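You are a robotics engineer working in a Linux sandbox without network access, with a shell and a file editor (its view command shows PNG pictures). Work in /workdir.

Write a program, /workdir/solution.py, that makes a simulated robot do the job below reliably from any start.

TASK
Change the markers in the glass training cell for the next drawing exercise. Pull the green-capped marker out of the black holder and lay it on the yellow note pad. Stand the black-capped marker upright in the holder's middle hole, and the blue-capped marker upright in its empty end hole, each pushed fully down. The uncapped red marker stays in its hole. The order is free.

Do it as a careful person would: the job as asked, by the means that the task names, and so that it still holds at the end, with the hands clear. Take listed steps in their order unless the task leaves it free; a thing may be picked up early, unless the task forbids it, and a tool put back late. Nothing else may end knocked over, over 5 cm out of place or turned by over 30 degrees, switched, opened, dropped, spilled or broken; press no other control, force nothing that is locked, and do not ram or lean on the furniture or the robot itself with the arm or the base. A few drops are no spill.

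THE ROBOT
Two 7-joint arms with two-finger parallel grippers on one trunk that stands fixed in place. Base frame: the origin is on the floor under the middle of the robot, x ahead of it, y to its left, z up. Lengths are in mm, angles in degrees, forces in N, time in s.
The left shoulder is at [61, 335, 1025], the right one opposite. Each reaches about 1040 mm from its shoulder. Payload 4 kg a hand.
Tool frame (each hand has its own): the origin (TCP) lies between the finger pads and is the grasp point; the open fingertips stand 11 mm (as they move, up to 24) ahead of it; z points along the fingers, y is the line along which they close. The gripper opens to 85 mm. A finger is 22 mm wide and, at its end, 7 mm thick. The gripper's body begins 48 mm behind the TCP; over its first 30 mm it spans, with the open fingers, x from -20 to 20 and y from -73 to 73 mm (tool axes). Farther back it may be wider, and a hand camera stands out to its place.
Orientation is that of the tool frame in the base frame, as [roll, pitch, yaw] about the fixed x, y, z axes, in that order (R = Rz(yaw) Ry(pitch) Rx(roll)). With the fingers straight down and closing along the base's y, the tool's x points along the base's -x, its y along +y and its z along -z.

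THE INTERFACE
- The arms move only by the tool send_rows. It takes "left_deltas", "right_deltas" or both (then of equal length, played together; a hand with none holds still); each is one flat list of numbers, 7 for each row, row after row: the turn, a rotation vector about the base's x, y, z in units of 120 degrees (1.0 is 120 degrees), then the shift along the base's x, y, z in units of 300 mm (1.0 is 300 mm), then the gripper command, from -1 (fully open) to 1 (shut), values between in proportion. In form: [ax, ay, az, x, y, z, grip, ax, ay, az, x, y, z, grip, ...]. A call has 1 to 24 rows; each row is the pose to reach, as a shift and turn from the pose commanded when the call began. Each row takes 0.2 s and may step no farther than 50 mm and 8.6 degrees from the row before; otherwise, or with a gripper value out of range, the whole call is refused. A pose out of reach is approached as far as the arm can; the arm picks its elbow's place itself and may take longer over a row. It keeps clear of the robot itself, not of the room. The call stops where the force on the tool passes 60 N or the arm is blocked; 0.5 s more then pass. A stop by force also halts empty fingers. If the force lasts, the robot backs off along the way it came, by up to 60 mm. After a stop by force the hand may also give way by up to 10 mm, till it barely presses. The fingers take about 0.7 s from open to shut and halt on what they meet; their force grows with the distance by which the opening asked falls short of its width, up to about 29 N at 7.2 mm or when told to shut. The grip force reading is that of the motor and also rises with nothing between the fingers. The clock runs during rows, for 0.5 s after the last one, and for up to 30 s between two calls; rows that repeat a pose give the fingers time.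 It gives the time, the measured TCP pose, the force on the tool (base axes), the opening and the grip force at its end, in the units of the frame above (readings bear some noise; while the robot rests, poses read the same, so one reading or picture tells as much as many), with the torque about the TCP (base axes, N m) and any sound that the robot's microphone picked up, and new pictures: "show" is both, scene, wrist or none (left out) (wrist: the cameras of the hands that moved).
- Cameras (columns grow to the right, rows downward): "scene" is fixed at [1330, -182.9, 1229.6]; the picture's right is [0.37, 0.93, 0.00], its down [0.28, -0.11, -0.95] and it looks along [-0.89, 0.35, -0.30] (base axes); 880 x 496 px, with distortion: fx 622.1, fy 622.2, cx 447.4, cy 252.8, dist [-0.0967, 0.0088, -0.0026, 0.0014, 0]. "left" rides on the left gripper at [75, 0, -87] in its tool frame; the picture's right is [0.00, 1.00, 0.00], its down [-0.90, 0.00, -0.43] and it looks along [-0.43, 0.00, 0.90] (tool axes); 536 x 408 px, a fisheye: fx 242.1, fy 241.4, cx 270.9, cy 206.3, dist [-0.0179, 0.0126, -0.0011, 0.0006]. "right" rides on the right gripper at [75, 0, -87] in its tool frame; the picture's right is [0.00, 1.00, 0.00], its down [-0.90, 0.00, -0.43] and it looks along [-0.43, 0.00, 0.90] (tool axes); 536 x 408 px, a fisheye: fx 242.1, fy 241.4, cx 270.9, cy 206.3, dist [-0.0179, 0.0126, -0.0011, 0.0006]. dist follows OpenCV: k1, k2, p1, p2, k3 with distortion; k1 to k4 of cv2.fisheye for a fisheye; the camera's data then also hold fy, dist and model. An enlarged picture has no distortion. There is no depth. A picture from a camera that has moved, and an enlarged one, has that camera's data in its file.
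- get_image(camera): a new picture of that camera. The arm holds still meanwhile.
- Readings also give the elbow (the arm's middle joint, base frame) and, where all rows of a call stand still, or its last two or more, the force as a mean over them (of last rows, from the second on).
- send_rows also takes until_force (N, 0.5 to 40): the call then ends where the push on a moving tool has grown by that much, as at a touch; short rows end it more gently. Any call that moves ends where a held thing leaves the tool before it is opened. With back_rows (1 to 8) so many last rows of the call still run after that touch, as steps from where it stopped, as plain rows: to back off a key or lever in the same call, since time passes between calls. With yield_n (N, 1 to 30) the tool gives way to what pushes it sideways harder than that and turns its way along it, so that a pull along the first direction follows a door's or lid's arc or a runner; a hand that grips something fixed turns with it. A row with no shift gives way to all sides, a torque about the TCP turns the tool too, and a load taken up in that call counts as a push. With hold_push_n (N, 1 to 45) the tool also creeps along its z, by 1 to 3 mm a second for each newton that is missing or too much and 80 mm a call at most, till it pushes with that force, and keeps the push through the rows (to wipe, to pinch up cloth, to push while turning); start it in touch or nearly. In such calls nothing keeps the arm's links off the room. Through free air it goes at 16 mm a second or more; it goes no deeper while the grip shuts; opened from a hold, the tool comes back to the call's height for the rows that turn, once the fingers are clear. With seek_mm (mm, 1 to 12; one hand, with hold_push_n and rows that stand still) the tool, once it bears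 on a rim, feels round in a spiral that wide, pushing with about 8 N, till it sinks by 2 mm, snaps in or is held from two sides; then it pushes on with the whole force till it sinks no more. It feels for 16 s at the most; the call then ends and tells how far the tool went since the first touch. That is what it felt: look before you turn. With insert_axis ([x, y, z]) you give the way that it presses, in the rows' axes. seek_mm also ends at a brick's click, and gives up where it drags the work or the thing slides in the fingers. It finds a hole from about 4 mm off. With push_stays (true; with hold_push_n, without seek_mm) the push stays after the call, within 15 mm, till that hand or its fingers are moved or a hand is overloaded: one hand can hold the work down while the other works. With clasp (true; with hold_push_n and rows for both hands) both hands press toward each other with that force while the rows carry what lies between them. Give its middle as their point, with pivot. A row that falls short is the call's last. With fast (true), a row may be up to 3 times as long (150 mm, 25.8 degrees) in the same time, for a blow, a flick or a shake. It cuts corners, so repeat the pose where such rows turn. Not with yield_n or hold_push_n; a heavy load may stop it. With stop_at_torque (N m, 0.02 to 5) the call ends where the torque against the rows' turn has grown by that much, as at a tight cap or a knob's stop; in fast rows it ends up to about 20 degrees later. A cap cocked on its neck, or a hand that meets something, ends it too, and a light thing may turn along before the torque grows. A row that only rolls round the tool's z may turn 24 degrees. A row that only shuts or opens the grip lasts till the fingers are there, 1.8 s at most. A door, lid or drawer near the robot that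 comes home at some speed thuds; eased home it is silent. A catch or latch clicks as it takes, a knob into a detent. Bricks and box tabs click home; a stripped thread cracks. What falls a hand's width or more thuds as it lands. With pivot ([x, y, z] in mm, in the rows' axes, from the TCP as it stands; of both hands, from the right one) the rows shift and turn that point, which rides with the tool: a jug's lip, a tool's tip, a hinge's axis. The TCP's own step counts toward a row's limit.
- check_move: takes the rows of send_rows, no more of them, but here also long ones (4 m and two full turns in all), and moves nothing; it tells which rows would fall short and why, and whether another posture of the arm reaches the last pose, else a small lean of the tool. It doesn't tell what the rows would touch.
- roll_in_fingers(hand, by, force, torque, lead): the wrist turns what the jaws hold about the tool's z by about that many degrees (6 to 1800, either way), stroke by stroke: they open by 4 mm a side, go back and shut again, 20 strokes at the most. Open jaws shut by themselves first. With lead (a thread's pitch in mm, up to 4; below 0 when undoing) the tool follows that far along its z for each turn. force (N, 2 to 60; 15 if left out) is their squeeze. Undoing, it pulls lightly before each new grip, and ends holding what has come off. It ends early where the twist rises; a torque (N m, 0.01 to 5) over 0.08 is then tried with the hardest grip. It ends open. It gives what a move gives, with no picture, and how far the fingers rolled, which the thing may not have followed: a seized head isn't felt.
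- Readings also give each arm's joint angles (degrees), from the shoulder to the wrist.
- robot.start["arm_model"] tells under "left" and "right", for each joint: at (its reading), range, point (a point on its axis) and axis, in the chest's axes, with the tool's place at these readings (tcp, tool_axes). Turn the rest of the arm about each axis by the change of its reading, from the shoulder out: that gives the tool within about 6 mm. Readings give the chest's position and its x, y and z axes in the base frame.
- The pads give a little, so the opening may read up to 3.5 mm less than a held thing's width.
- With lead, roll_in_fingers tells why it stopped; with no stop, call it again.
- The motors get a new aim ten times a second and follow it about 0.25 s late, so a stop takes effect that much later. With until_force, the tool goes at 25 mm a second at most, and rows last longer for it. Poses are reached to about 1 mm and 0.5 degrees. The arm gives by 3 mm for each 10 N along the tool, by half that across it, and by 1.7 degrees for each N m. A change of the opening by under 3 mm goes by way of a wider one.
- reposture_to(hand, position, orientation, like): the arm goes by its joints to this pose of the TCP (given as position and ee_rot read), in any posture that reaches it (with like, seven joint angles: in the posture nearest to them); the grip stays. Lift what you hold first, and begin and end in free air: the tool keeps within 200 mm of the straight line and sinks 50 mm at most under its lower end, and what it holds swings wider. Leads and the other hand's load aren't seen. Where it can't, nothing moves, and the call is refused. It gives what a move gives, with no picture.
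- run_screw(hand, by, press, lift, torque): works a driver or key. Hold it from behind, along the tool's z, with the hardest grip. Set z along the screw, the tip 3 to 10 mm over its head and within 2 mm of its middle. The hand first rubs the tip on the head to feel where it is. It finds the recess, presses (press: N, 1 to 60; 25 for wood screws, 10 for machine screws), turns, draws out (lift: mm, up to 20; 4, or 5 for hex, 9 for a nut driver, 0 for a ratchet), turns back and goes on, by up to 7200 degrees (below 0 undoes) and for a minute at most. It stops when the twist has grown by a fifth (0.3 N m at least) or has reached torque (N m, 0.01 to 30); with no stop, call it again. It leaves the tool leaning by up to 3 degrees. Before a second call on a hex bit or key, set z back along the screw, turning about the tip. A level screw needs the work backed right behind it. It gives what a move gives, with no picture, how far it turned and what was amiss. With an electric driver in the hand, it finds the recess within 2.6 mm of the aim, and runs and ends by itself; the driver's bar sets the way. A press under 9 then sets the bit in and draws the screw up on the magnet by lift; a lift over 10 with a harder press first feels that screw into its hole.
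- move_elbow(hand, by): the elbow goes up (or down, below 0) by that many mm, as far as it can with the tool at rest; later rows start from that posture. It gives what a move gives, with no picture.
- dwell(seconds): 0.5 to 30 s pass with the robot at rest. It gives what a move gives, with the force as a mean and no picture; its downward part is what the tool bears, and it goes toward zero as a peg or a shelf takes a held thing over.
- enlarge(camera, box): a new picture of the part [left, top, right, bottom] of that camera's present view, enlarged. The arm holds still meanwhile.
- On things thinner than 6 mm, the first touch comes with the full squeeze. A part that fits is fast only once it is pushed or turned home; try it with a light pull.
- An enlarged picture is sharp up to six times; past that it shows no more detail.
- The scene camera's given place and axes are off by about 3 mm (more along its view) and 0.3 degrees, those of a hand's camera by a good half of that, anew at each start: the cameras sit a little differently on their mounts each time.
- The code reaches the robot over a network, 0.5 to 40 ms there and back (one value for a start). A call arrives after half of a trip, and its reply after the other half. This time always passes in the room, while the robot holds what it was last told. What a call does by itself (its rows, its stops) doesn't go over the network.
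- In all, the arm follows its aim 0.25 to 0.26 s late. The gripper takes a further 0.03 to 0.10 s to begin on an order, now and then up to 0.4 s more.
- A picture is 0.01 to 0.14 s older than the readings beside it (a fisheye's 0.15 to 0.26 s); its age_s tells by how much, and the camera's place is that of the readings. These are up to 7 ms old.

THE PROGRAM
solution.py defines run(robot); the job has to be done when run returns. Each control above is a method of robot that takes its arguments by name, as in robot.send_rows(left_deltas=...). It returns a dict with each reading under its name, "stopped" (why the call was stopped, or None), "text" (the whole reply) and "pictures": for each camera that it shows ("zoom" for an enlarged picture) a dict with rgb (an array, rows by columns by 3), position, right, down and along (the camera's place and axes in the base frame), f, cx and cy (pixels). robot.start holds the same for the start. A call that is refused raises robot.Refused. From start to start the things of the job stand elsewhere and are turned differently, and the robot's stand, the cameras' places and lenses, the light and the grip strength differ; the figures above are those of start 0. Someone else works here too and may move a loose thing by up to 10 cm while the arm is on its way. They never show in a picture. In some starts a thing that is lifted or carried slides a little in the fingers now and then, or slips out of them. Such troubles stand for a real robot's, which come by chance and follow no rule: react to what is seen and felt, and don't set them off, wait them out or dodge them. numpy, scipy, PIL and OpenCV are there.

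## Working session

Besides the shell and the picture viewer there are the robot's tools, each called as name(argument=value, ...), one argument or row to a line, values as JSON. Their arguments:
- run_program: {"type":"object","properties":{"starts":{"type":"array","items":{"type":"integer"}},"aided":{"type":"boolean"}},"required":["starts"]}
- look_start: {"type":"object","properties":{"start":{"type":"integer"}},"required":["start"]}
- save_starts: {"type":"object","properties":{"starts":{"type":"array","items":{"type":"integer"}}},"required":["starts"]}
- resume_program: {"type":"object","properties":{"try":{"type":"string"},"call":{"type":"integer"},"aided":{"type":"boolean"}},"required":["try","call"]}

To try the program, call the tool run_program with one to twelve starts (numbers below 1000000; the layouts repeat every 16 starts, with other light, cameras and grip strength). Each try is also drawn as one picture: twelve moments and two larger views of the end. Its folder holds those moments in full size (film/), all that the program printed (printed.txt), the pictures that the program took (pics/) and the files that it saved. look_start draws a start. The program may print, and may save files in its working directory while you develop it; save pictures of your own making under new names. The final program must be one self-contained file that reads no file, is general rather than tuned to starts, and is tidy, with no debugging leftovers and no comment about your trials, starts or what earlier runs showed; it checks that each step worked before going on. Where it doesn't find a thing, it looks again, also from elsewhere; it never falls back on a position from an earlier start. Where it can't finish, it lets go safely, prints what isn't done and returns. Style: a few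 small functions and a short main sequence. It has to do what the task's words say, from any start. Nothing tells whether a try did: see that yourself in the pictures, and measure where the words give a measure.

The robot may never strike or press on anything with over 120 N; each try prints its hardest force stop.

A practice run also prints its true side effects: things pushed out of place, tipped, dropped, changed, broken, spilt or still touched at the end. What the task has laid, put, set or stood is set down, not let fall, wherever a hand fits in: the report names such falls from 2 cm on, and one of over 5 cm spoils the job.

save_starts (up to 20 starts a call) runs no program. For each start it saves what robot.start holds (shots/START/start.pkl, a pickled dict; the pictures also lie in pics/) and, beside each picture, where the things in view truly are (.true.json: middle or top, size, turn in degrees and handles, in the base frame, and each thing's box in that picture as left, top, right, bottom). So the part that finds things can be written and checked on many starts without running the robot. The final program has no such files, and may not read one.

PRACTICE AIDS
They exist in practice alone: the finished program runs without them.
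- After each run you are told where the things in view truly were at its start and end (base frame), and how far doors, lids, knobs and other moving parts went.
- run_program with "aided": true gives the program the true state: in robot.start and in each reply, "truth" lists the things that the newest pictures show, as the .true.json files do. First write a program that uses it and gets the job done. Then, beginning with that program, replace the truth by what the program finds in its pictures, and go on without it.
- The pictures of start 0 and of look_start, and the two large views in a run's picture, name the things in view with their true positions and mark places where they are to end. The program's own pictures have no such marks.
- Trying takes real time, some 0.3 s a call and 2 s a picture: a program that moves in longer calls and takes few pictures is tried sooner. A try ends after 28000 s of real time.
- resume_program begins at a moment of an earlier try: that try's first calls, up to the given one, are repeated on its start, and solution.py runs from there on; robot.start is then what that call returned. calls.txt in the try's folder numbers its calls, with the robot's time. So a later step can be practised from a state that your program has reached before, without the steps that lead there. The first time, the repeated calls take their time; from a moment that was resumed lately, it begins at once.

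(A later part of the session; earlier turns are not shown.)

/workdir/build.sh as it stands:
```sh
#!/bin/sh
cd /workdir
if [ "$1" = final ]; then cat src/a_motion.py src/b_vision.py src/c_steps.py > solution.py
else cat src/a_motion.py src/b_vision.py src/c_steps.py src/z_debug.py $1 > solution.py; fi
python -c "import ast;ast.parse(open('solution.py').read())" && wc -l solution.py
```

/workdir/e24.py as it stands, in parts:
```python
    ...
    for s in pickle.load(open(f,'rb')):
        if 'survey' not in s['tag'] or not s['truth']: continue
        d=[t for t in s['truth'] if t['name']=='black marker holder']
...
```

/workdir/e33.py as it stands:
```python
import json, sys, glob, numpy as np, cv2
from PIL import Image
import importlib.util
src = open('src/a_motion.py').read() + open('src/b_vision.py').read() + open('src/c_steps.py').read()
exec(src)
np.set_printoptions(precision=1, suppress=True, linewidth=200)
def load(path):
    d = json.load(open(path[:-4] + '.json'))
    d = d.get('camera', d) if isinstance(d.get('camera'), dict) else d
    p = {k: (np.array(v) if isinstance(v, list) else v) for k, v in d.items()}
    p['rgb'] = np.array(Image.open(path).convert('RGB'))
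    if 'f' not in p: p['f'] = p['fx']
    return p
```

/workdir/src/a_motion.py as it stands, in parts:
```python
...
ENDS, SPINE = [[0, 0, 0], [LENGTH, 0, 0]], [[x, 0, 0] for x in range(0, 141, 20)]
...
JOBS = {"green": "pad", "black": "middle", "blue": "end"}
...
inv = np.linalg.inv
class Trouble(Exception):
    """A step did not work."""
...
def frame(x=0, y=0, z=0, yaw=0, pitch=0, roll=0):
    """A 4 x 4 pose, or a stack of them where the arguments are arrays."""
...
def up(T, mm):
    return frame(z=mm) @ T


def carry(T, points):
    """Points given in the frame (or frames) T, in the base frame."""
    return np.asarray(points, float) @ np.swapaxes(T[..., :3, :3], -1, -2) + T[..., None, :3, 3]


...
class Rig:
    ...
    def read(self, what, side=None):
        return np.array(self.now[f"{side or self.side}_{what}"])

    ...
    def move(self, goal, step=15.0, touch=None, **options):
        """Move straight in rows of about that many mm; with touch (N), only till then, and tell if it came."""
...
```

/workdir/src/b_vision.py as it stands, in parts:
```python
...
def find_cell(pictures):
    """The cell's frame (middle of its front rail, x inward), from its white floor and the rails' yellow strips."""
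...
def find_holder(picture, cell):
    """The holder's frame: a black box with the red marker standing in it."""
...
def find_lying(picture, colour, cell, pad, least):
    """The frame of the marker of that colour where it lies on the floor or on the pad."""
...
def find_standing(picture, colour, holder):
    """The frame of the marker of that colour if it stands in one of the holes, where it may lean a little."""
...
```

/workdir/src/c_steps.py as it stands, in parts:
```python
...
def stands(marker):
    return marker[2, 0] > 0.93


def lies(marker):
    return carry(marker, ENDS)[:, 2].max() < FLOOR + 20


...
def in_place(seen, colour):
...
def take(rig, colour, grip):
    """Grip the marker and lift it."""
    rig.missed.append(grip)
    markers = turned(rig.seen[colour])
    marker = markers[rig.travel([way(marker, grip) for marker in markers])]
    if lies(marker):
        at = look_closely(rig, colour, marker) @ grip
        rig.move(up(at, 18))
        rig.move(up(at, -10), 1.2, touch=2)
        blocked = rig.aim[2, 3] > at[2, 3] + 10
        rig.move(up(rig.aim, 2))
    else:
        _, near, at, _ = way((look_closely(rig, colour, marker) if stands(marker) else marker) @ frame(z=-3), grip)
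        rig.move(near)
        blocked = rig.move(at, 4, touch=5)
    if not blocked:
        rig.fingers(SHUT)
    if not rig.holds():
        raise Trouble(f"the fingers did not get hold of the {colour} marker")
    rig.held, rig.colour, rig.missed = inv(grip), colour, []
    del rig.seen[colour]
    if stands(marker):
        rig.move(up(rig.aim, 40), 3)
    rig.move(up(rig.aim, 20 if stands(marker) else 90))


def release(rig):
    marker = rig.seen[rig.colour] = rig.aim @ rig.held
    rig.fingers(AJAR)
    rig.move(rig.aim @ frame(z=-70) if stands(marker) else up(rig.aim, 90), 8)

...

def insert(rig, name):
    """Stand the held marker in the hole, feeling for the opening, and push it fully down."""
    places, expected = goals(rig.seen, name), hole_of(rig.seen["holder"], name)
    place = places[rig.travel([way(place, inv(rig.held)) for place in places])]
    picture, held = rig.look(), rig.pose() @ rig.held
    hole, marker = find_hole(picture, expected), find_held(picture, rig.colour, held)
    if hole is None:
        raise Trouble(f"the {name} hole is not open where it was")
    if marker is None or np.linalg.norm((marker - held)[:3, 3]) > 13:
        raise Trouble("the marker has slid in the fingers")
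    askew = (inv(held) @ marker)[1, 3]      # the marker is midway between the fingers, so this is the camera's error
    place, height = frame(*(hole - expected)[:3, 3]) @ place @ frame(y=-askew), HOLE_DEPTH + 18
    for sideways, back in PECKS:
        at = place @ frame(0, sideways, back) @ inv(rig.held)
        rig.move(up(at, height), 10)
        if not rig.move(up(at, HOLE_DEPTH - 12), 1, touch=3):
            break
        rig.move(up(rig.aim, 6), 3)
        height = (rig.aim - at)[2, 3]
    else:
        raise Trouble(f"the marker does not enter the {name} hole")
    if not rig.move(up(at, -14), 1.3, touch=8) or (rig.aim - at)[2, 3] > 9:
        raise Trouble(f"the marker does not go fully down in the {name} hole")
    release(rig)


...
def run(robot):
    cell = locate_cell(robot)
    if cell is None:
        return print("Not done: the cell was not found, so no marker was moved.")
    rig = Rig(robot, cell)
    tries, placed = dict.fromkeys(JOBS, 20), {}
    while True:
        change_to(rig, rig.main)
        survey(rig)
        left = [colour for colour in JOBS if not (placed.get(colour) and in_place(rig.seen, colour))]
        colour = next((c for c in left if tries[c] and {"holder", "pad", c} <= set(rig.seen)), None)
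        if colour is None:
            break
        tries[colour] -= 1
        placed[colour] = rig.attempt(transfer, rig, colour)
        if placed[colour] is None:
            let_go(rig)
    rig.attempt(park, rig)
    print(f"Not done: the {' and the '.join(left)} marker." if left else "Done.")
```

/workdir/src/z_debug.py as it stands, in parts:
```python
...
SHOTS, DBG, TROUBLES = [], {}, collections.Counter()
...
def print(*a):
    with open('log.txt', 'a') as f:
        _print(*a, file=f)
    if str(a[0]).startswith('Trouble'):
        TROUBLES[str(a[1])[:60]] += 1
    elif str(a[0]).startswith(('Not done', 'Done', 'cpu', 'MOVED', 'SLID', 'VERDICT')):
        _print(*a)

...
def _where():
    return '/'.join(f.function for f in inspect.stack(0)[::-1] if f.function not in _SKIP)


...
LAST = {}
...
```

View /workdir/v3004.png

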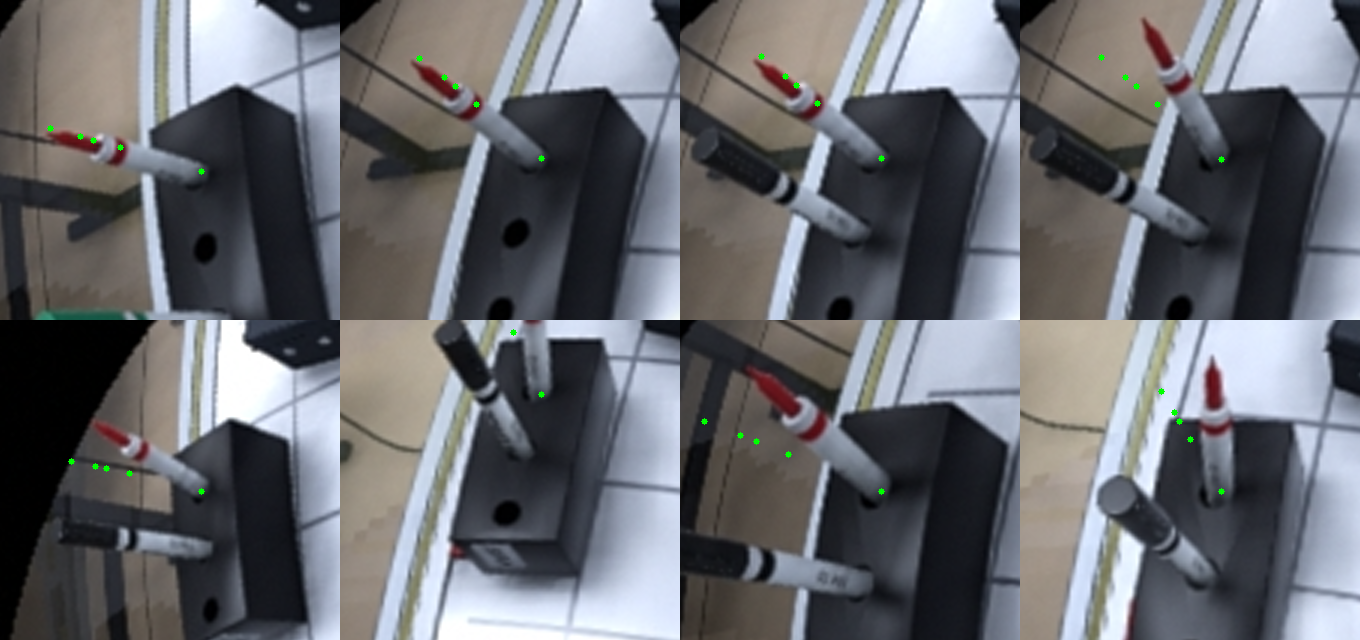

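```bash
cd /workdir && ls runs/033_start3004/film && cat > solution.py <<'E'
import numpy as np
def run(robot):
    s = robot.start
    print({k: s[k] for k in ('clock', 'left_position', 'left_ee_rot', 'left_joint angles', 'left_grip_width', 'left_contact_force')})
    r = robot.get_image(camera='scene')
    for t in r['truth']:
        if 'marker' in t['name'] and 'cap' not in t['name']:
            print(t['name'], t.get('centre'))
E
python - <<'E'
from PIL import Image
import glob, numpy as np
fs = sorted(glob.glob('/workdir/runs/033_start3004/film/*.png'))
print(fs)
ims=[Image.open(f).convert('RGB') for f in fs[8:11]]
print(ims[0].size)
w,h=ims[0].size
out=np.hstack([np.array(i.crop((int(w*.25),0,int(w*.8),h))) for i in ims])
Image.fromarray(out).save('/workdir/v3004.png')
E
```

```text
00_0s.png
01_17s.png
02_32s.png
03_52s.png
04_72s.png
05_91s.png
06_105s.png
07_127s.png
08_150s.png
09_177s.png
10_202s.png
11_227s.png
['/workdir/runs/033_start3004/film/00_0s.png', '/workdir/runs/033_start3004/film/01_17s.png', '/workdir/runs/033_start3004/film/02_32s.png', '/workdir/runs/033_start3004/film/03_52s.png', '/workdir/runs/033_start3004/film/04_72s.png', '/workdir/runs/033_start3004/film/05_91s.png', '/workdir/runs/033_start3004/film/06_105s.png', '/workdir/runs/033_start3004/film/07_127s.png', '/workdir/runs/033_start3004/film/08_150s.png', '/workdir/runs/033_start3004/film/09_177s.png', '/workdir/runs/033_start3004/film/10_202s.png', '/workdir/runs/033_start3004/film/11_227s.png']
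(640, 400)
```

View /workdir/v3004.png

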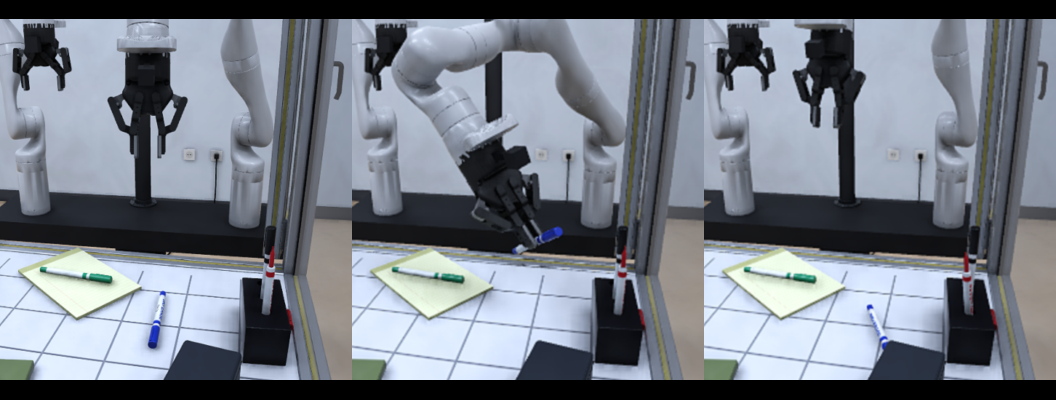

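resume_program(
  try="033_start3004",
  call=90,
  aided=true,
)

```text
start 3004: the program ran to its end; ended at 179 s after 1 calls; force stops 0; side effects: marker blue is still touched; picture: runs/034_start3004/film.png
truly, at the start (base frame, mm): green marker middle [689.0, 331.0, 943.0], turned 180.0 degrees; note pad middle [627.0, 8.0, 850.0], turned 142.0 degrees; black marker middle [622.0, 305.0, 851.0], turned 159.0 degrees; blue marker middle [716.0, 172.0, 851.0], turned -90.0 degrees; black marker holder third hole top [689.0, 331.0, 877.0], turned -179.0 degrees; cell door middle [201.0, 451.0, 1227.0], turned to 105.0 degrees (shut 0.0, open 110.0); marker cap middle [689.0, 331.0, 999.0], turned 180.0 degrees; marker cap middle [605.0, 252.0, 852.0], turned 159.0 degrees
truly, at the end (base frame, mm): green marker middle [649.0, 50.0, 858.0], turned -7.0 degrees; note pad middle [627.0, 8.0, 850.0], turned 142.0 degrees; black marker middle [728.0, 332.0, 943.0], turned -114.0 degrees; blue marker middle [681.0, 214.0, 979.0], turned -90.0 degrees; black marker holder third hole top [689.0, 331.0, 877.0], turned -179.0 degrees; marker cap middle [705.0, 240.0, 1023.0], turned -90.0 degrees; marker cap middle [728.0, 332.0, 999.0], turned -114.0 degrees; marker cap middle [656.0, 105.0, 859.0], turned -7.0 degrees; red marker middle [766.0, 332.0, 943.0], turned 180.0 degrees; black marker holder middle [739.0, 332.0, 876.0], turned -179.0 degrees; marker cap middle [702.0, 376.0, 852.0], turned 90.0 degrees; practice block middle [908.0, 248.0, 876.0], turned 167.0 degrees; peg middle [911.0, -15.0, 863.0], turned 180.0 degrees; toy car middle [1005.0, 337.0, 861.0], turned -166.0 degrees; peg middle [920.0, -74.0, 863.0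], turned 180.0 degrees; peg board middle [975.0, -36.0, 852.0], turned -172.0 degrees
truly, parts that move: cell door turns from 0 (shut) to 110 (open) degrees: 105 at the start, 105 to 105 on the way, 105 at the end; controller main switch turns from 0 (shut) to 90 (open) degrees: 90 at the start, 90 to 90 on the way, 90 at the end
{'clock': 178.7, 'left_position': [677.5, 203.3, 995.6], 'left_ee_rot': [-166.0, -50.9, 47.0], 'left_joint angles': [32.8, 50.6, -2.7, 59.3, 53.6, 85.6, -100.7], 'left_grip_width': 10.0, 'left_contact_force': [-0.1, -0.1, 0.2]}
green marker [649.0, 50.0, 858.0]
black marker [728.0, 332.0, 943.0]
blue marker [681.0, 214.0, 979.0]
black marker holder third hole None
red marker [766.0, 332.0, 943.0]
black marker holder [739.0, 332.0, 876.0]
```

```bash
cd /workdir && ./build.sh final && cat > e36.py <<'E'
exec(open('/workdir/e33.py').read())
import os
for s in (3000, 3010, 3011):
    d=f'runs/033_start{s}/pics/'
    cell = find_cell([load(d+f'000_{n}.png') for n in ('scene','left','right')])
    names = sorted(os.path.basename(f)[:-4] for f in glob.glob(d+'*.png'))
    print('==', s)
    for a, b in zip(names, names[1:]):
        if a.endswith('scene') and not a.startswith('000'):
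            p = load(d+b+'.png'); H = find_holder(p, cell)
            if H is None: print(b, 'no holder'); continue
            out = f'{b} H {H[:2,3]}'
            for c in ('green','black','blue'):
                M = find_standing(p, c, H)
                if M is not None: out += f' {c} lean {np.degrees(np.arcsin(M[:2,0]))}'
                else:
                    M = find_lying(p, c, cell, None, 0.64)
                    if c != 'green': out += f' {c} at {None if M is None else carry(M, ENDS)[:,:2].ravel().round()}'
            print(out)
E
python e36.py
```

```text
800 solution.py
== 3000
020_left H [787.8 280.6] green lean [-0.1  3.1] black at [694. 320. 650. 187.] blue at [701. 121. 841. 127.]
057_left H [787.6 280.6] black at [693. 320. 650. 187.] blue at [701. 121. 841. 127.]
099_left H [787.6 280.3] black lean [3.4 4.8] blue at [701. 121. 841. 127.]
122_left H [787.6 280.5] black lean [0.6 5.1] blue at [701. 120. 841. 130.]
146_left H [787.4 280.8] black lean [3.  3.9] blue at [667.  76. 801. 118.]
173_left H [787.3 281. ] black lean [2.6 3.5] blue at [604. -32. 676.  87.]
203_left H [787.4 281.2] black lean [8.9 2.3] blue at [758. 113. 707. 243.]
234_left H [787.9 280.8] black lean [7.9 3.1] blue lean [1.3 2.9]
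== 3010
019_left H [737.9 279. ] green lean [0.1 2.9] black at [645. 320. 600. 187.] blue at [650. 121. 790. 126.]
062_left H [736.4 278.7] black at [644. 320. 599. 187.] blue at [649. 121. 788. 126.]
098_left H [736.9 278.7] black at [644. 319. 599. 187.] blue at [649. 121. 789. 126.]
126_left H [737.7 278.8] black at [633. 324. 650. 185.] blue at [649. 121. 789. 126.]
155_left H [736.9 278.7] black at [594. 220. 592.  80.] blue at [649. 121. 789. 126.]
192_left H [737.  278.7] black lean [2.2 3. ] blue at [649. 121. 789. 126.]
214_left H [736.8 279.4] black lean [2.  2.4] blue at [621.  81. 753. 128.]
371_left H [725.3 274.5] black lean [-0.1  1. ] blue at [633. -10. 566. 113.]
399_left H [725.4 274.2] black lean [ 8.2 10.9] blue at [657. 104. 782. 167.]
421_left H [725.3 274.1] black lean [ 8.3 11.3] blue at [646. 100. 768. 168.]
450_left H [725.5 274.1] black lean [ 8.3 11.2] blue lean [0.7 2.2]
== 3011
017_left H [788.7 381.5] green lean [0.2 1.6] black at [695. 419. 651. 287.] blue at [702. 220. 842. 227.]
056_left H [788.6 381.6] black at [695. 420. 650. 287.] blue at [702. 221. 842. 227.]
112_left H [788.8 380.3] black at [694. 420. 651. 287.] blue at [702. 221. 842. 227.]
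138_left H [788.3 382.2] black at [695. 420. 650. 287.] blue at [702. 221. 842. 226.]
164_left H [788.4 381.2] black at [683. 415. 718. 279.] blue at [702. 221. 842. 227.]
193_left H [788.2 381.4] black at [687. 401. 685. 261.] blue at [702. 221. 842. 227.]
217_left H [789.  380.3] black at [689. 406. 684. 266.] blue at [702. 220. 842. 227.]
253_left H [788.1 381.1] black lean [1.4 4.3] blue at [701. 222. 841. 227.]
281_left H [788.8 381.3] black lean [2.1 3. ] blue at [687. 282. 683. 142.]
315_left H [788.6 381.3] black lean [ 0.7 10.1] blue at [731. 252. 866. 216.]
336_left H [788.7 381.9] black lean [-0.8  9.9] blue at [733. 251. 869. 216.]
363_left H [788.8 381.4] black lean [-1.2  8.2] blue at [686. 321. 684. 181.]
401_left H [788.5 382. ] black lean [0.3 9.4] blue lean [0.6 1.8]
```

View /workdir/runs/033_start3011/film.png

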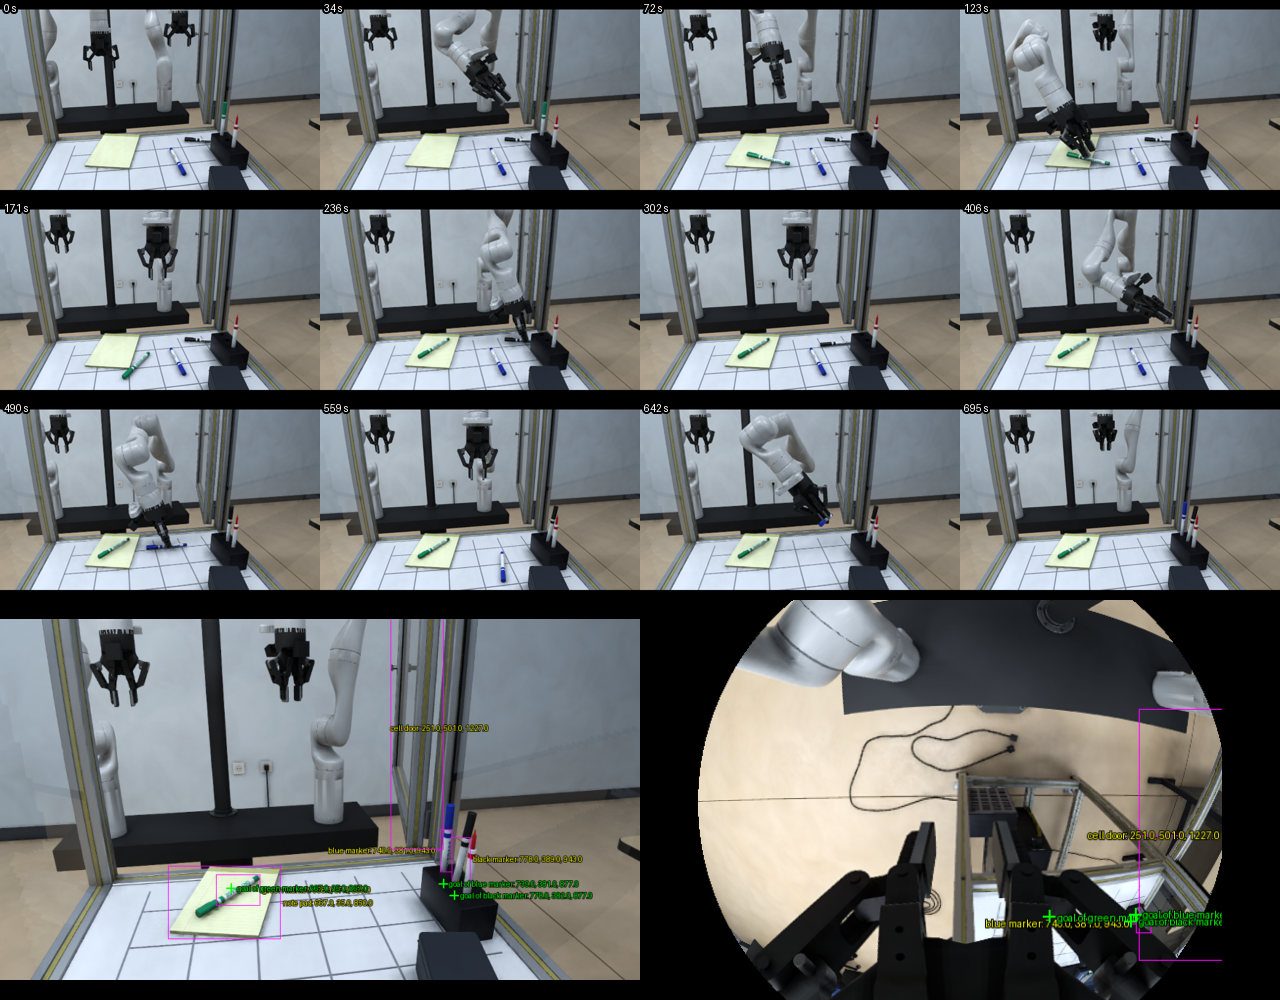

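```bash
cd /workdir && sed -i "s/if 'survey' not in s\['tag'\] or/if 'cell' not in s or 'survey' not in s['tag'] or/" e37.py && time python e37.py && cat > e38.py <<'E'
import pickle, numpy as np
np.set_printoptions(precision=2, suppress=True, linewidth=200)
rows=pickle.load(open('e37.pkl','rb'))
Eo=np.array([r[2] for r in rows]); So=np.array([r[3][-1] for r in rows]); En=np.array([r[5] for r in rows]); Sn=np.array([r[6] for r in rows])
ok=lambda E:(np.abs(E[:,:2]).max(1)<8)&(np.abs(E[:,2])<6)
for name,E,acc in (('old',Eo,So>0.72),('new',En,(Sn[:,0]>0.5)&(Sn[:,1]>0.3))):
    g=ok(E); print(name,'right+accepted',(g&acc).sum(),'right+rejected',(g&~acc).sum(),'wrong+accepted',(~g&acc).sum(),'wrong+rejected',(~g&~acc).sum(),'mean',E[g].mean(0),'sd',E[g].std(0),'max',np.abs(E[g]).max(0))
g=ok(En)
print('right: red pct',np.percentile(Sn[g,0],[0,1,5,50]),'body pct',np.percentile(Sn[g,1],[0,1,5,50]))
for r,x in zip(rows,g):
    if not x: print(r[0][5:-10],r[1],r[5].round(0),np.array(r[6]),'old',r[2].round(0),round(r[3][-1],2))
print('time',np.mean([r[4] for r in rows]),np.mean([r[7] for r in rows]))
E
python e38.py | tail -50
```

```text
124
515
old right+accepted 501 right+rejected 1 wrong+accepted 11 wrong+rejected 2 mean [-0.88 -2.96 -0.99] sd [1.68 2.03 1.13] max [7.23 7.98 4.22]
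new right+accepted 477 right+rejected 0 wrong+accepted 15 wrong+rejected 23 mean [-0.15 -3.21 -0.79] sd [1.36 2.07 1.14] max [7.35 7.94 3.44]
right: red pct [0.8  0.82 0.85 0.91] body pct [0.36 0.39 0.41 0.46]
007_start0 0 [-3. -8. -2.] [0.91 0.44] old [-4. -7. -2.] 0.95
008_start0 24 [-3. -9. -1.] [0.92 0.47] old [-4. -8. -1.] 0.97
012_start108 1 [-1. -8. -1.] [0.89 0.43] old [-3. -8. -3.] 0.9
012_start108 12 [-1. -9. -1.] [0.87 0.41] old [-3. -8. -2.] 0.88
013_start114 89 [-64.   0. 178.] [0.56 0.3 ] old [-2. -1. -2.] 0.83
013_start114 94 [-65.  -0. 178.] [0.56 0.28] old [-3. -2. -2.] 0.84
013_start114 99 [-64.  -0. 179.] [0.55 0.28] old [-2. -1. -2.] 0.81
013_start114 104 [  66. -297.  176.] [0.54 0.1 ] old [-3. -1. -2.] 0.83
016_start128 27 [  26. -256.   -3.] [0.54 0.13] old [-5. -1.  0.] 0.86
016_start128 40 [  26. -255.   -2.] [0.54 0.12] old [-1. -2. -1.] 0.79
017_start126 16 [-1. -9. -0.] [0.91 0.45] old [-2. -8.  1.] 0.95
017_start126 25 [-1. -8.  0.] [0.9  0.44] old [-2. -8.  1.] 0.9
017_start130 1 [-4. -9. -0.] [0.86 0.4 ] old [-6. -7. -3.] 0.87
017_start130 8 [-3. -8. -0.] [0.86 0.46] old [-5. -9. -0.] 0.96
017_start130 14 [-3. -8. -0.] [0.86 0.46] old [-5. -9. -1.] 0.95
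017_start130 20 [-3. -8. -0.] [0.87 0.46] old [-5. -9. -0.] 0.96
017_start130 26 [-4. -8. -0.] [0.86 0.47] old [-5. -8. -1.] 0.96
017_start130 35 [-4. -8. -1.] [0.86 0.46] old [-5. -8. -1.] 0.94
023_start130 10 [-4. -8. -1.] [0.87 0.42] old [-6. -8. -3.] 0.89
023_start130 19 [-4. -9. -0.] [0.87 0.42] old [-5. -8. -3.] 0.9
023_start130 26 [-4. -9. -1.] [0.85 0.43] old [-5. -9. -1.] 0.9
024_start129 15 [  54. -319.  100.] [0.54 0.09] old [-0. -4. -0.] 0.79
024_start132 23 [  33. -255.   -2.] [0.55 0.13] old [-7. -1. -0.] 0.85
024_start132 58 [  33. -256.   -1.] [0.57 0.12] old [-8. -0.  1.] 0.61
024_start132 71 [  33. -257.   -2.] [0.57 0.13] old [-13.  -4.   2.] 0.65
027_start169 35 [  43. -307.   96.] [0.54 0.09] old [-10.  -0.   1.] 0.74
027_start171 18 [ -70. -231.  126.] [0.61 0.15] old [-0.  0. -1.] 0.72
027_start171 23 [ -71. -231.  126.] [0.67 0.14] old [-3.  1.  1.] 0.72
028_start176 9 [  50. -312.   96.] [0.54 0.07] old [-5. -2.  0.] 0.77
028_start179 9 [  27. -255.   -4.] [0.54 0.1 ] old [-2. -2. -1.] 0.84
028_start179 22 [  27. -255.   -4.] [0.54 0.11] old [-6. -2.  1.] 0.74
028_start179 42 [  27. -255.   -2.] [0.55 0.11] old [-5. -2.  1.] 0.74
028_start186 9 [  52. -314.  101.] [0.55 0.1 ] old [-0. -1. -2.] 0.75
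032_start240 9 [  26. -254.   -3.] [0.56 0.12] old [-4. -3. -1.] 0.83
032_start249 9 [  61. -295.  175.] [0.53 0.07] old [-7. -1. -0.] 0.77
032_start249 15 [  62. -295.  175.] [0.53 0.07] old [-6. -2. -1.] 0.76
032_start249 31 [  63. -291.  172.] [0.53 0.07] old [-7. -1. -1.] 0.73
032_start249 52 [  66. -297.  178.] [0.52 0.07] old [-7. -2. -0.] 0.74
time 0.23647839200970844 0.42856095605436895
real	2m54.466s
user	5m25.282s
sys	0m20.077s
```

```bash
cd /workdir && sed -i 's/np.s_\[-330:330:3\]), (2, 2), 0.5)/np.s_[-330:330:3]), (2, 2), 0.65)/; s/place, seeds, (2, 2, 2), 0.3)/place, seeds, (2, 2, 2), 0.33)/' src/b_vision.py && grep -n -A10 'def find_holder' src/b_vision.py && cat > e39.py <<'E'
exec(open('/workdir/e33.py').read())
import os
d='runs/033_start3004/pics/'
cell = find_cell([load(d+f'000_{n}.png') for n in ('scene','left','right')])
for n in ('096','124','129','135','140','146'):
    H = find_holder(load(d+n+'_left.png'), cell); print(n, None if H is None else (H[:2,3], np.degrees(np.arctan2(H[1,0],H[0,0])).round(1)))
for r in sorted(glob.glob('runs/*')):
    if os.path.exists(r+'/log.txt') or not os.path.exists(r+'/pics') or int(r[5:8])<18: continue
    d=r+'/pics/'
    names = sorted((os.path.basename(f)[:-4] for f in glob.glob(d+'*.png')), key=lambda n:int(n.split('_')[0]))
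    last=[b for a,b in zip(names,names[1:]) if a.endswith('scene') and not b.startswith('000') and not a.startswith('000')]
    if not last: continue
    cell = find_cell([load(d+f'000_{n}.png') for n in ('scene','left','right')])
    p=load(d+last[-1]+'.png'); H=find_holder(p,cell)
    if H is None: print(r,'no holder'); continue
    out=''
    for c in ('black','blue'):
        M=find_standing(p,c,H)
        out+=f" {c} {None if M is None else round(np.degrees(np.arccos(M[2,0])),1)}"
    print(r[5:], out, 'slips', open(r+'/printed.txt').read().count('slipped'))
E
python e39.py
```

```text
150:def find_holder(picture, cell):
151-    """The holder's frame: a black box in which the red marker stands, upright or leaning a little."""
152-    def place(x, y, yaw):
153-        return red @ frame(x.clip(-20, 20), y.clip(-20, 20), 0, yaw) @ frame(-HOLE_X["red"])
154-    tip = np.array([[[0, 0, z], [x, y, z]] for z in (123, 140, 148) for x, y in ((10, 0), (-10, 0), (0, 10), (0, -10))])
155-    red = fit(matcher(picture, "red", tip), lambda x, y: cell @ frame(x, y),
156-              grid(np.s_[-20:420:3], np.s_[-330:330:3]), (2, 2), 0.65)
157-    seeds = [] if red is None else grid(np.s_[-18:19:3], np.s_[-18:19:3], np.s_[0:360:4])
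158-    return fit(matcher(picture, "dark", box_edges(HOLDER, 2)), place, seeds, (2, 2, 2), 0.33)
159-
160-
096 (array([739.7, 327.5]), np.float64(-1.6))
124 (array([739.7, 327.3]), np.float64(-1.4))
129 (array([739.7, 329. ]), np.float64(-0.6))
135 None
140 (array([740.4, 329.5]), np.float64(-0.1))
146 (array([740.9, 329.6]), np.float64(-0.5))
018_start200  black 3.2 blue 3.5 slips 2
018_start201  black 3.7 blue 2.2 slips 0
018_start202  black 5.8 blue 3.1 slips 0
018_start203  black 3.9 blue 2.8 slips 0
018_start204  black 4.3 blue 2.6 slips 0
018_start205  black 3.9 blue 2.3 slips 0
018_start206  black 2.8 blue 2.2 slips 0
018_start207  black 1.9 blue 1.4 slips 1
018_start208  black 2.6 blue 2.8 slips 2
018_start209  black 3.4 blue 2.6 slips 0
018_start210  black 3.5 blue 2.6 slips 0
018_start211  black 4.2 blue 2.8 slips 0
019_start1000  black 3.9 blue 2.2 slips 5
019_start1001  black 4.5 blue 3.1 slips 0
019_start1002  black 5.2 blue 2.9 slips 0
019_start1003  black 2.2 blue 1.9 slips 0
019_start1004  black 3.5 blue 3.6 slips 1
019_start1005  black 4.0 blue 3.1 slips 0
019_start1006  black 4.7 blue 3.6 slips 3
019_start1007  black None blue 4.1 slips 2
019_start212  black 1.1 blue 2.4 slips 0
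019_start213  black 3.5 blue 1.8 slips 1
019_start214  black 5.6 blue 3.9 slips 0
019_start215  black 3.9 blue 2.1 slips 0
026_start2000  black 4.8 blue 2.7 slips 0
026_start2001  black 3.0 blue 2.8 slips 0
026_start2002  black 3.3 blue 2.5 slips 0
026_start2003  black 4.1 blue 2.6 slips 1
026_start2004  black 3.0 blue 3.2 slips 0
026_start2005  black 4.4 blue 2.9 slips 3
026_start2006  black 3.1 blue 3.5 slips 0
026_start2007  black 2.4 blue 2.0 slips 0
026_start2008  black 1.4 blue 1.8 slips 3
026_start2009  black 4.4 blue 3.1 slips 4
026_start2010  black 4.5 blue 2.8 slips 0
026_start2011  black 3.8 blue 4.1 slips 0
033_start3000  black 8.4 blue 3.2 slips 3
033_start3001  black 3.3 blue 1.4 slips 1
033_start3002  black 2.7 blue 2.9 slips 0
033_start3003  black 4.6 blue 2.9 slips 0
033_start3004  black 4.8 blue None slips 1
033_start3005  black 2.9 blue 1.5 slips 0
033_start3006  black 3.7 blue 3.3 slips 0
033_start3007  black 3.5 blue 2.7 slips 1
033_start3008  black 2.3 blue 2.0 slips 2
033_start3009  black 4.2 blue 2.3 slips 0
033_start3010  black 13.9 blue 2.1 slips 5
033_start3011  black 10.0 blue 2.4 slips 7
```

```bash
cd /workdir && python - <<'E'
import glob,re,numpy as np
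np.set_printoptions(precision=1,suppress=True)
E=[]
for f in sorted(glob.glob('runs/0[123]*/log.txt')):
    L=open(f).read().split('\n')
    for a,b in zip(L,L[1:]):
        if 'SHOT' in a and 'take' in a and 'standing' in b and 'ERR' in b:
            v=np.array(re.search(r'ERR \[(.*?)\]',b).group(1).split(),float)
            E.append(np.r_[np.degrees((v[3:5]-v[:2])/140), (v[3:]+v[:3])/2])
E=np.array(E); print(len(E),'lean err mean',E.mean(0),'sd',E.std(0),'max',np.abs(E).max(0))
E
cat src/t_lean.py | head -50
```

```text
92 lean err mean [ 0.9  2.3 -0.3 -0.6 -0.1] sd [0.8 1.1 1.  1.6 0.1] max [2.7 5.4 2.5 4.2 0.3]


# ================================================================ practice harness: lean markers on the holder
_transfer = transfer


def transfer(rig, colour):
    luck = DBG.setdefault('luck', np.random.default_rng(int(rig.robot.start['pictures']['scene']['rgb'].sum())))
    if colour in DBG.setdefault('spoilt', []) or colour == 'green':
        return _transfer(rig, colour)
    DBG['spoilt'].append(colour)
    for _ in range(12):
        tail_down, pitch = luck.random() < 0.7, luck.uniform(30, 48)
        x, y, yaw = (luck.uniform(-62, -25), -30, luck.uniform(50, 110)) if luck.random() < 0.7 else (-66, luck.uniform(-25, 0), luck.uniform(0, 50))
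        foot = 62 / np.sin(np.radians(pitch))
        place = rig.seen['holder'] @ frame(x, y, 64, yaw + 180 * (not tail_down), -pitch if tail_down else pitch) @ frame(-foot if tail_down else foot - 140, 0, RADIUS)
        if box_gaps(thing_boxes({k: v for k, v in rig.seen.items() if k not in (colour, 'holder')}), carry(place, SPINE)).min() < 10:
            continue
        grip = best_grip(rig, ALL_GRIPS, turned(rig.seen[colour]), place[None])
        if grip is not None:
            take(rig, colour, grip)
            rig.travel([way(place, grip)])
            rig.move(up(place @ grip, 15))
            rig.move(up(place @ grip, -6), 1.2, touch=2)
            release(rig)
            _print('LEAN', colour, round(x), y, round(yaw), round(pitch), tail_down)
            break
    return False
```

```bash
cd /workdir && cp -r src old/src_033 && python - <<'E'
p='/workdir/src/c_steps.py'
s=open(p).read()
def rep(a,b):
    global s
    assert s.count(a)==1,(a,s.count(a))
    s=s.replace(a,b)
rep('''def lies(marker):''','''def leans(marker):
    return stands(marker) and marker[2, 0] < np.cos(np.radians(7))


def lies(marker):''')
rep('''    """Grip the marker and lift it."""''','''    """Look at the marker from close by and shut the fingers on it."""''')
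rep('''    del rig.seen[colour]
    if stands(marker):
        rig.move(up(rig.aim, 40), 3)
    rig.move(up(rig.aim, 20 if stands(marker) else 90))
''','''    del rig.seen[colour]


def lift(rig):
    """Raise the held marker, slowly while it is in a hole."""
    standing = stands(rig.aim @ rig.held)
    if standing:
        rig.move(up(rig.aim, 40), 3)
    rig.move(up(rig.aim, 20 if standing else 90))
''')
rep('''def insert(rig, name):''','''def push_home(rig, at):
    """Push the held marker down until it meets the bottom of its hole, with the tool near that pose, and leave it."""
    if not rig.move(up(at, -14), 1.3, touch=8) or (rig.aim - at)[2, 3] > 9:
        raise Trouble("the marker does not go fully down in its hole")
    release(rig)


def straighten(rig):
    """Turn the held marker upright about its tail, which stays in its hole."""
    marker = rig.aim @ rig.held
    at = frame(*marker[:3, 3], np.degrees(np.arctan2(-marker[1, 2], -marker[0, 2])), -90) @ inv(rig.held)
    rig.move(at, 2)
    push_home(rig, at)


def insert(rig, name):''')
rep('''    if not rig.move(up(at, -14), 1.3, touch=8) or (rig.aim - at)[2, 3] > 9:
        raise Trouble(f"the marker does not go fully down in the {name} hole")
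    release(rig)
''','''    push_home(rig, at)
''')
rep('''    take(rig, colour, grip)
    if direct and''','''    in_its_hole = stands(marker) and in_place(rig.seen, colour)
    take(rig, colour, grip)
    if in_its_hole:
        straighten(rig)
        return True
    lift(rig)
    if direct and''')
rep('''        left = [colour for colour in JOBS if not (placed.get(colour) and in_place(rig.seen, colour))]''',
'''        left = [c for c in JOBS if not (placed.get(c) and in_place(rig.seen, c)) or leans(rig.seen[c])]''')
open(p,'w').write(s)
E
cat > src/q_tilt.py <<'E'


# ================================================================ practice harness: leave markers leaning in their holes
_release = release


def release(rig):
    luck = DBG.setdefault('luck', np.random.default_rng(int(rig.robot.start['pictures']['scene']['rgb'].sum())))
    marker = rig.aim @ rig.held
    if stands(marker) and 'insert' in _where():
        a = luck.uniform(0, 360)
        tilt = frame(*marker[:3, 3], a) @ frame(pitch=7) @ inv(frame(*marker[:3, 3], a))
        rig.move(up(tilt @ rig.aim, 1.5), 2)
        print('TILT', rig.colour, round(a))
    _release(rig)


_transfer = transfer


def transfer(rig, colour):
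    if colour == 'green' or not all(in_place(rig.seen, c) for c in ('black', 'blue')):
        if colour == 'black' and in_place(rig.seen, 'black') and 'blue' in rig.seen and DBG.get('luck').random() < 0.7:
            rig.first = _transfer(rig, 'blue')
            return True
    return _transfer(rig, colour)


_survey = survey


def survey(rig):
    _survey(rig)
    true = {c: np.degrees(np.arccos(np.clip(np.diff(LAST[c + ' marker ends'], axis=0)[0, 2] / 140, -1, 1))).round(1) for c in ('black', 'blue') if c + ' marker ends' in LAST}
    print('LEANS', *[f"{c} true {true.get(c)} seen {np.degrees(np.arccos(rig.seen[c][2, 0])):.1f};" for c in ('black', 'blue') if c in rig.seen and stands(rig.seen[c])])
E
./build.sh src/q_tilt.py
```

```text
1024 solution.py
```

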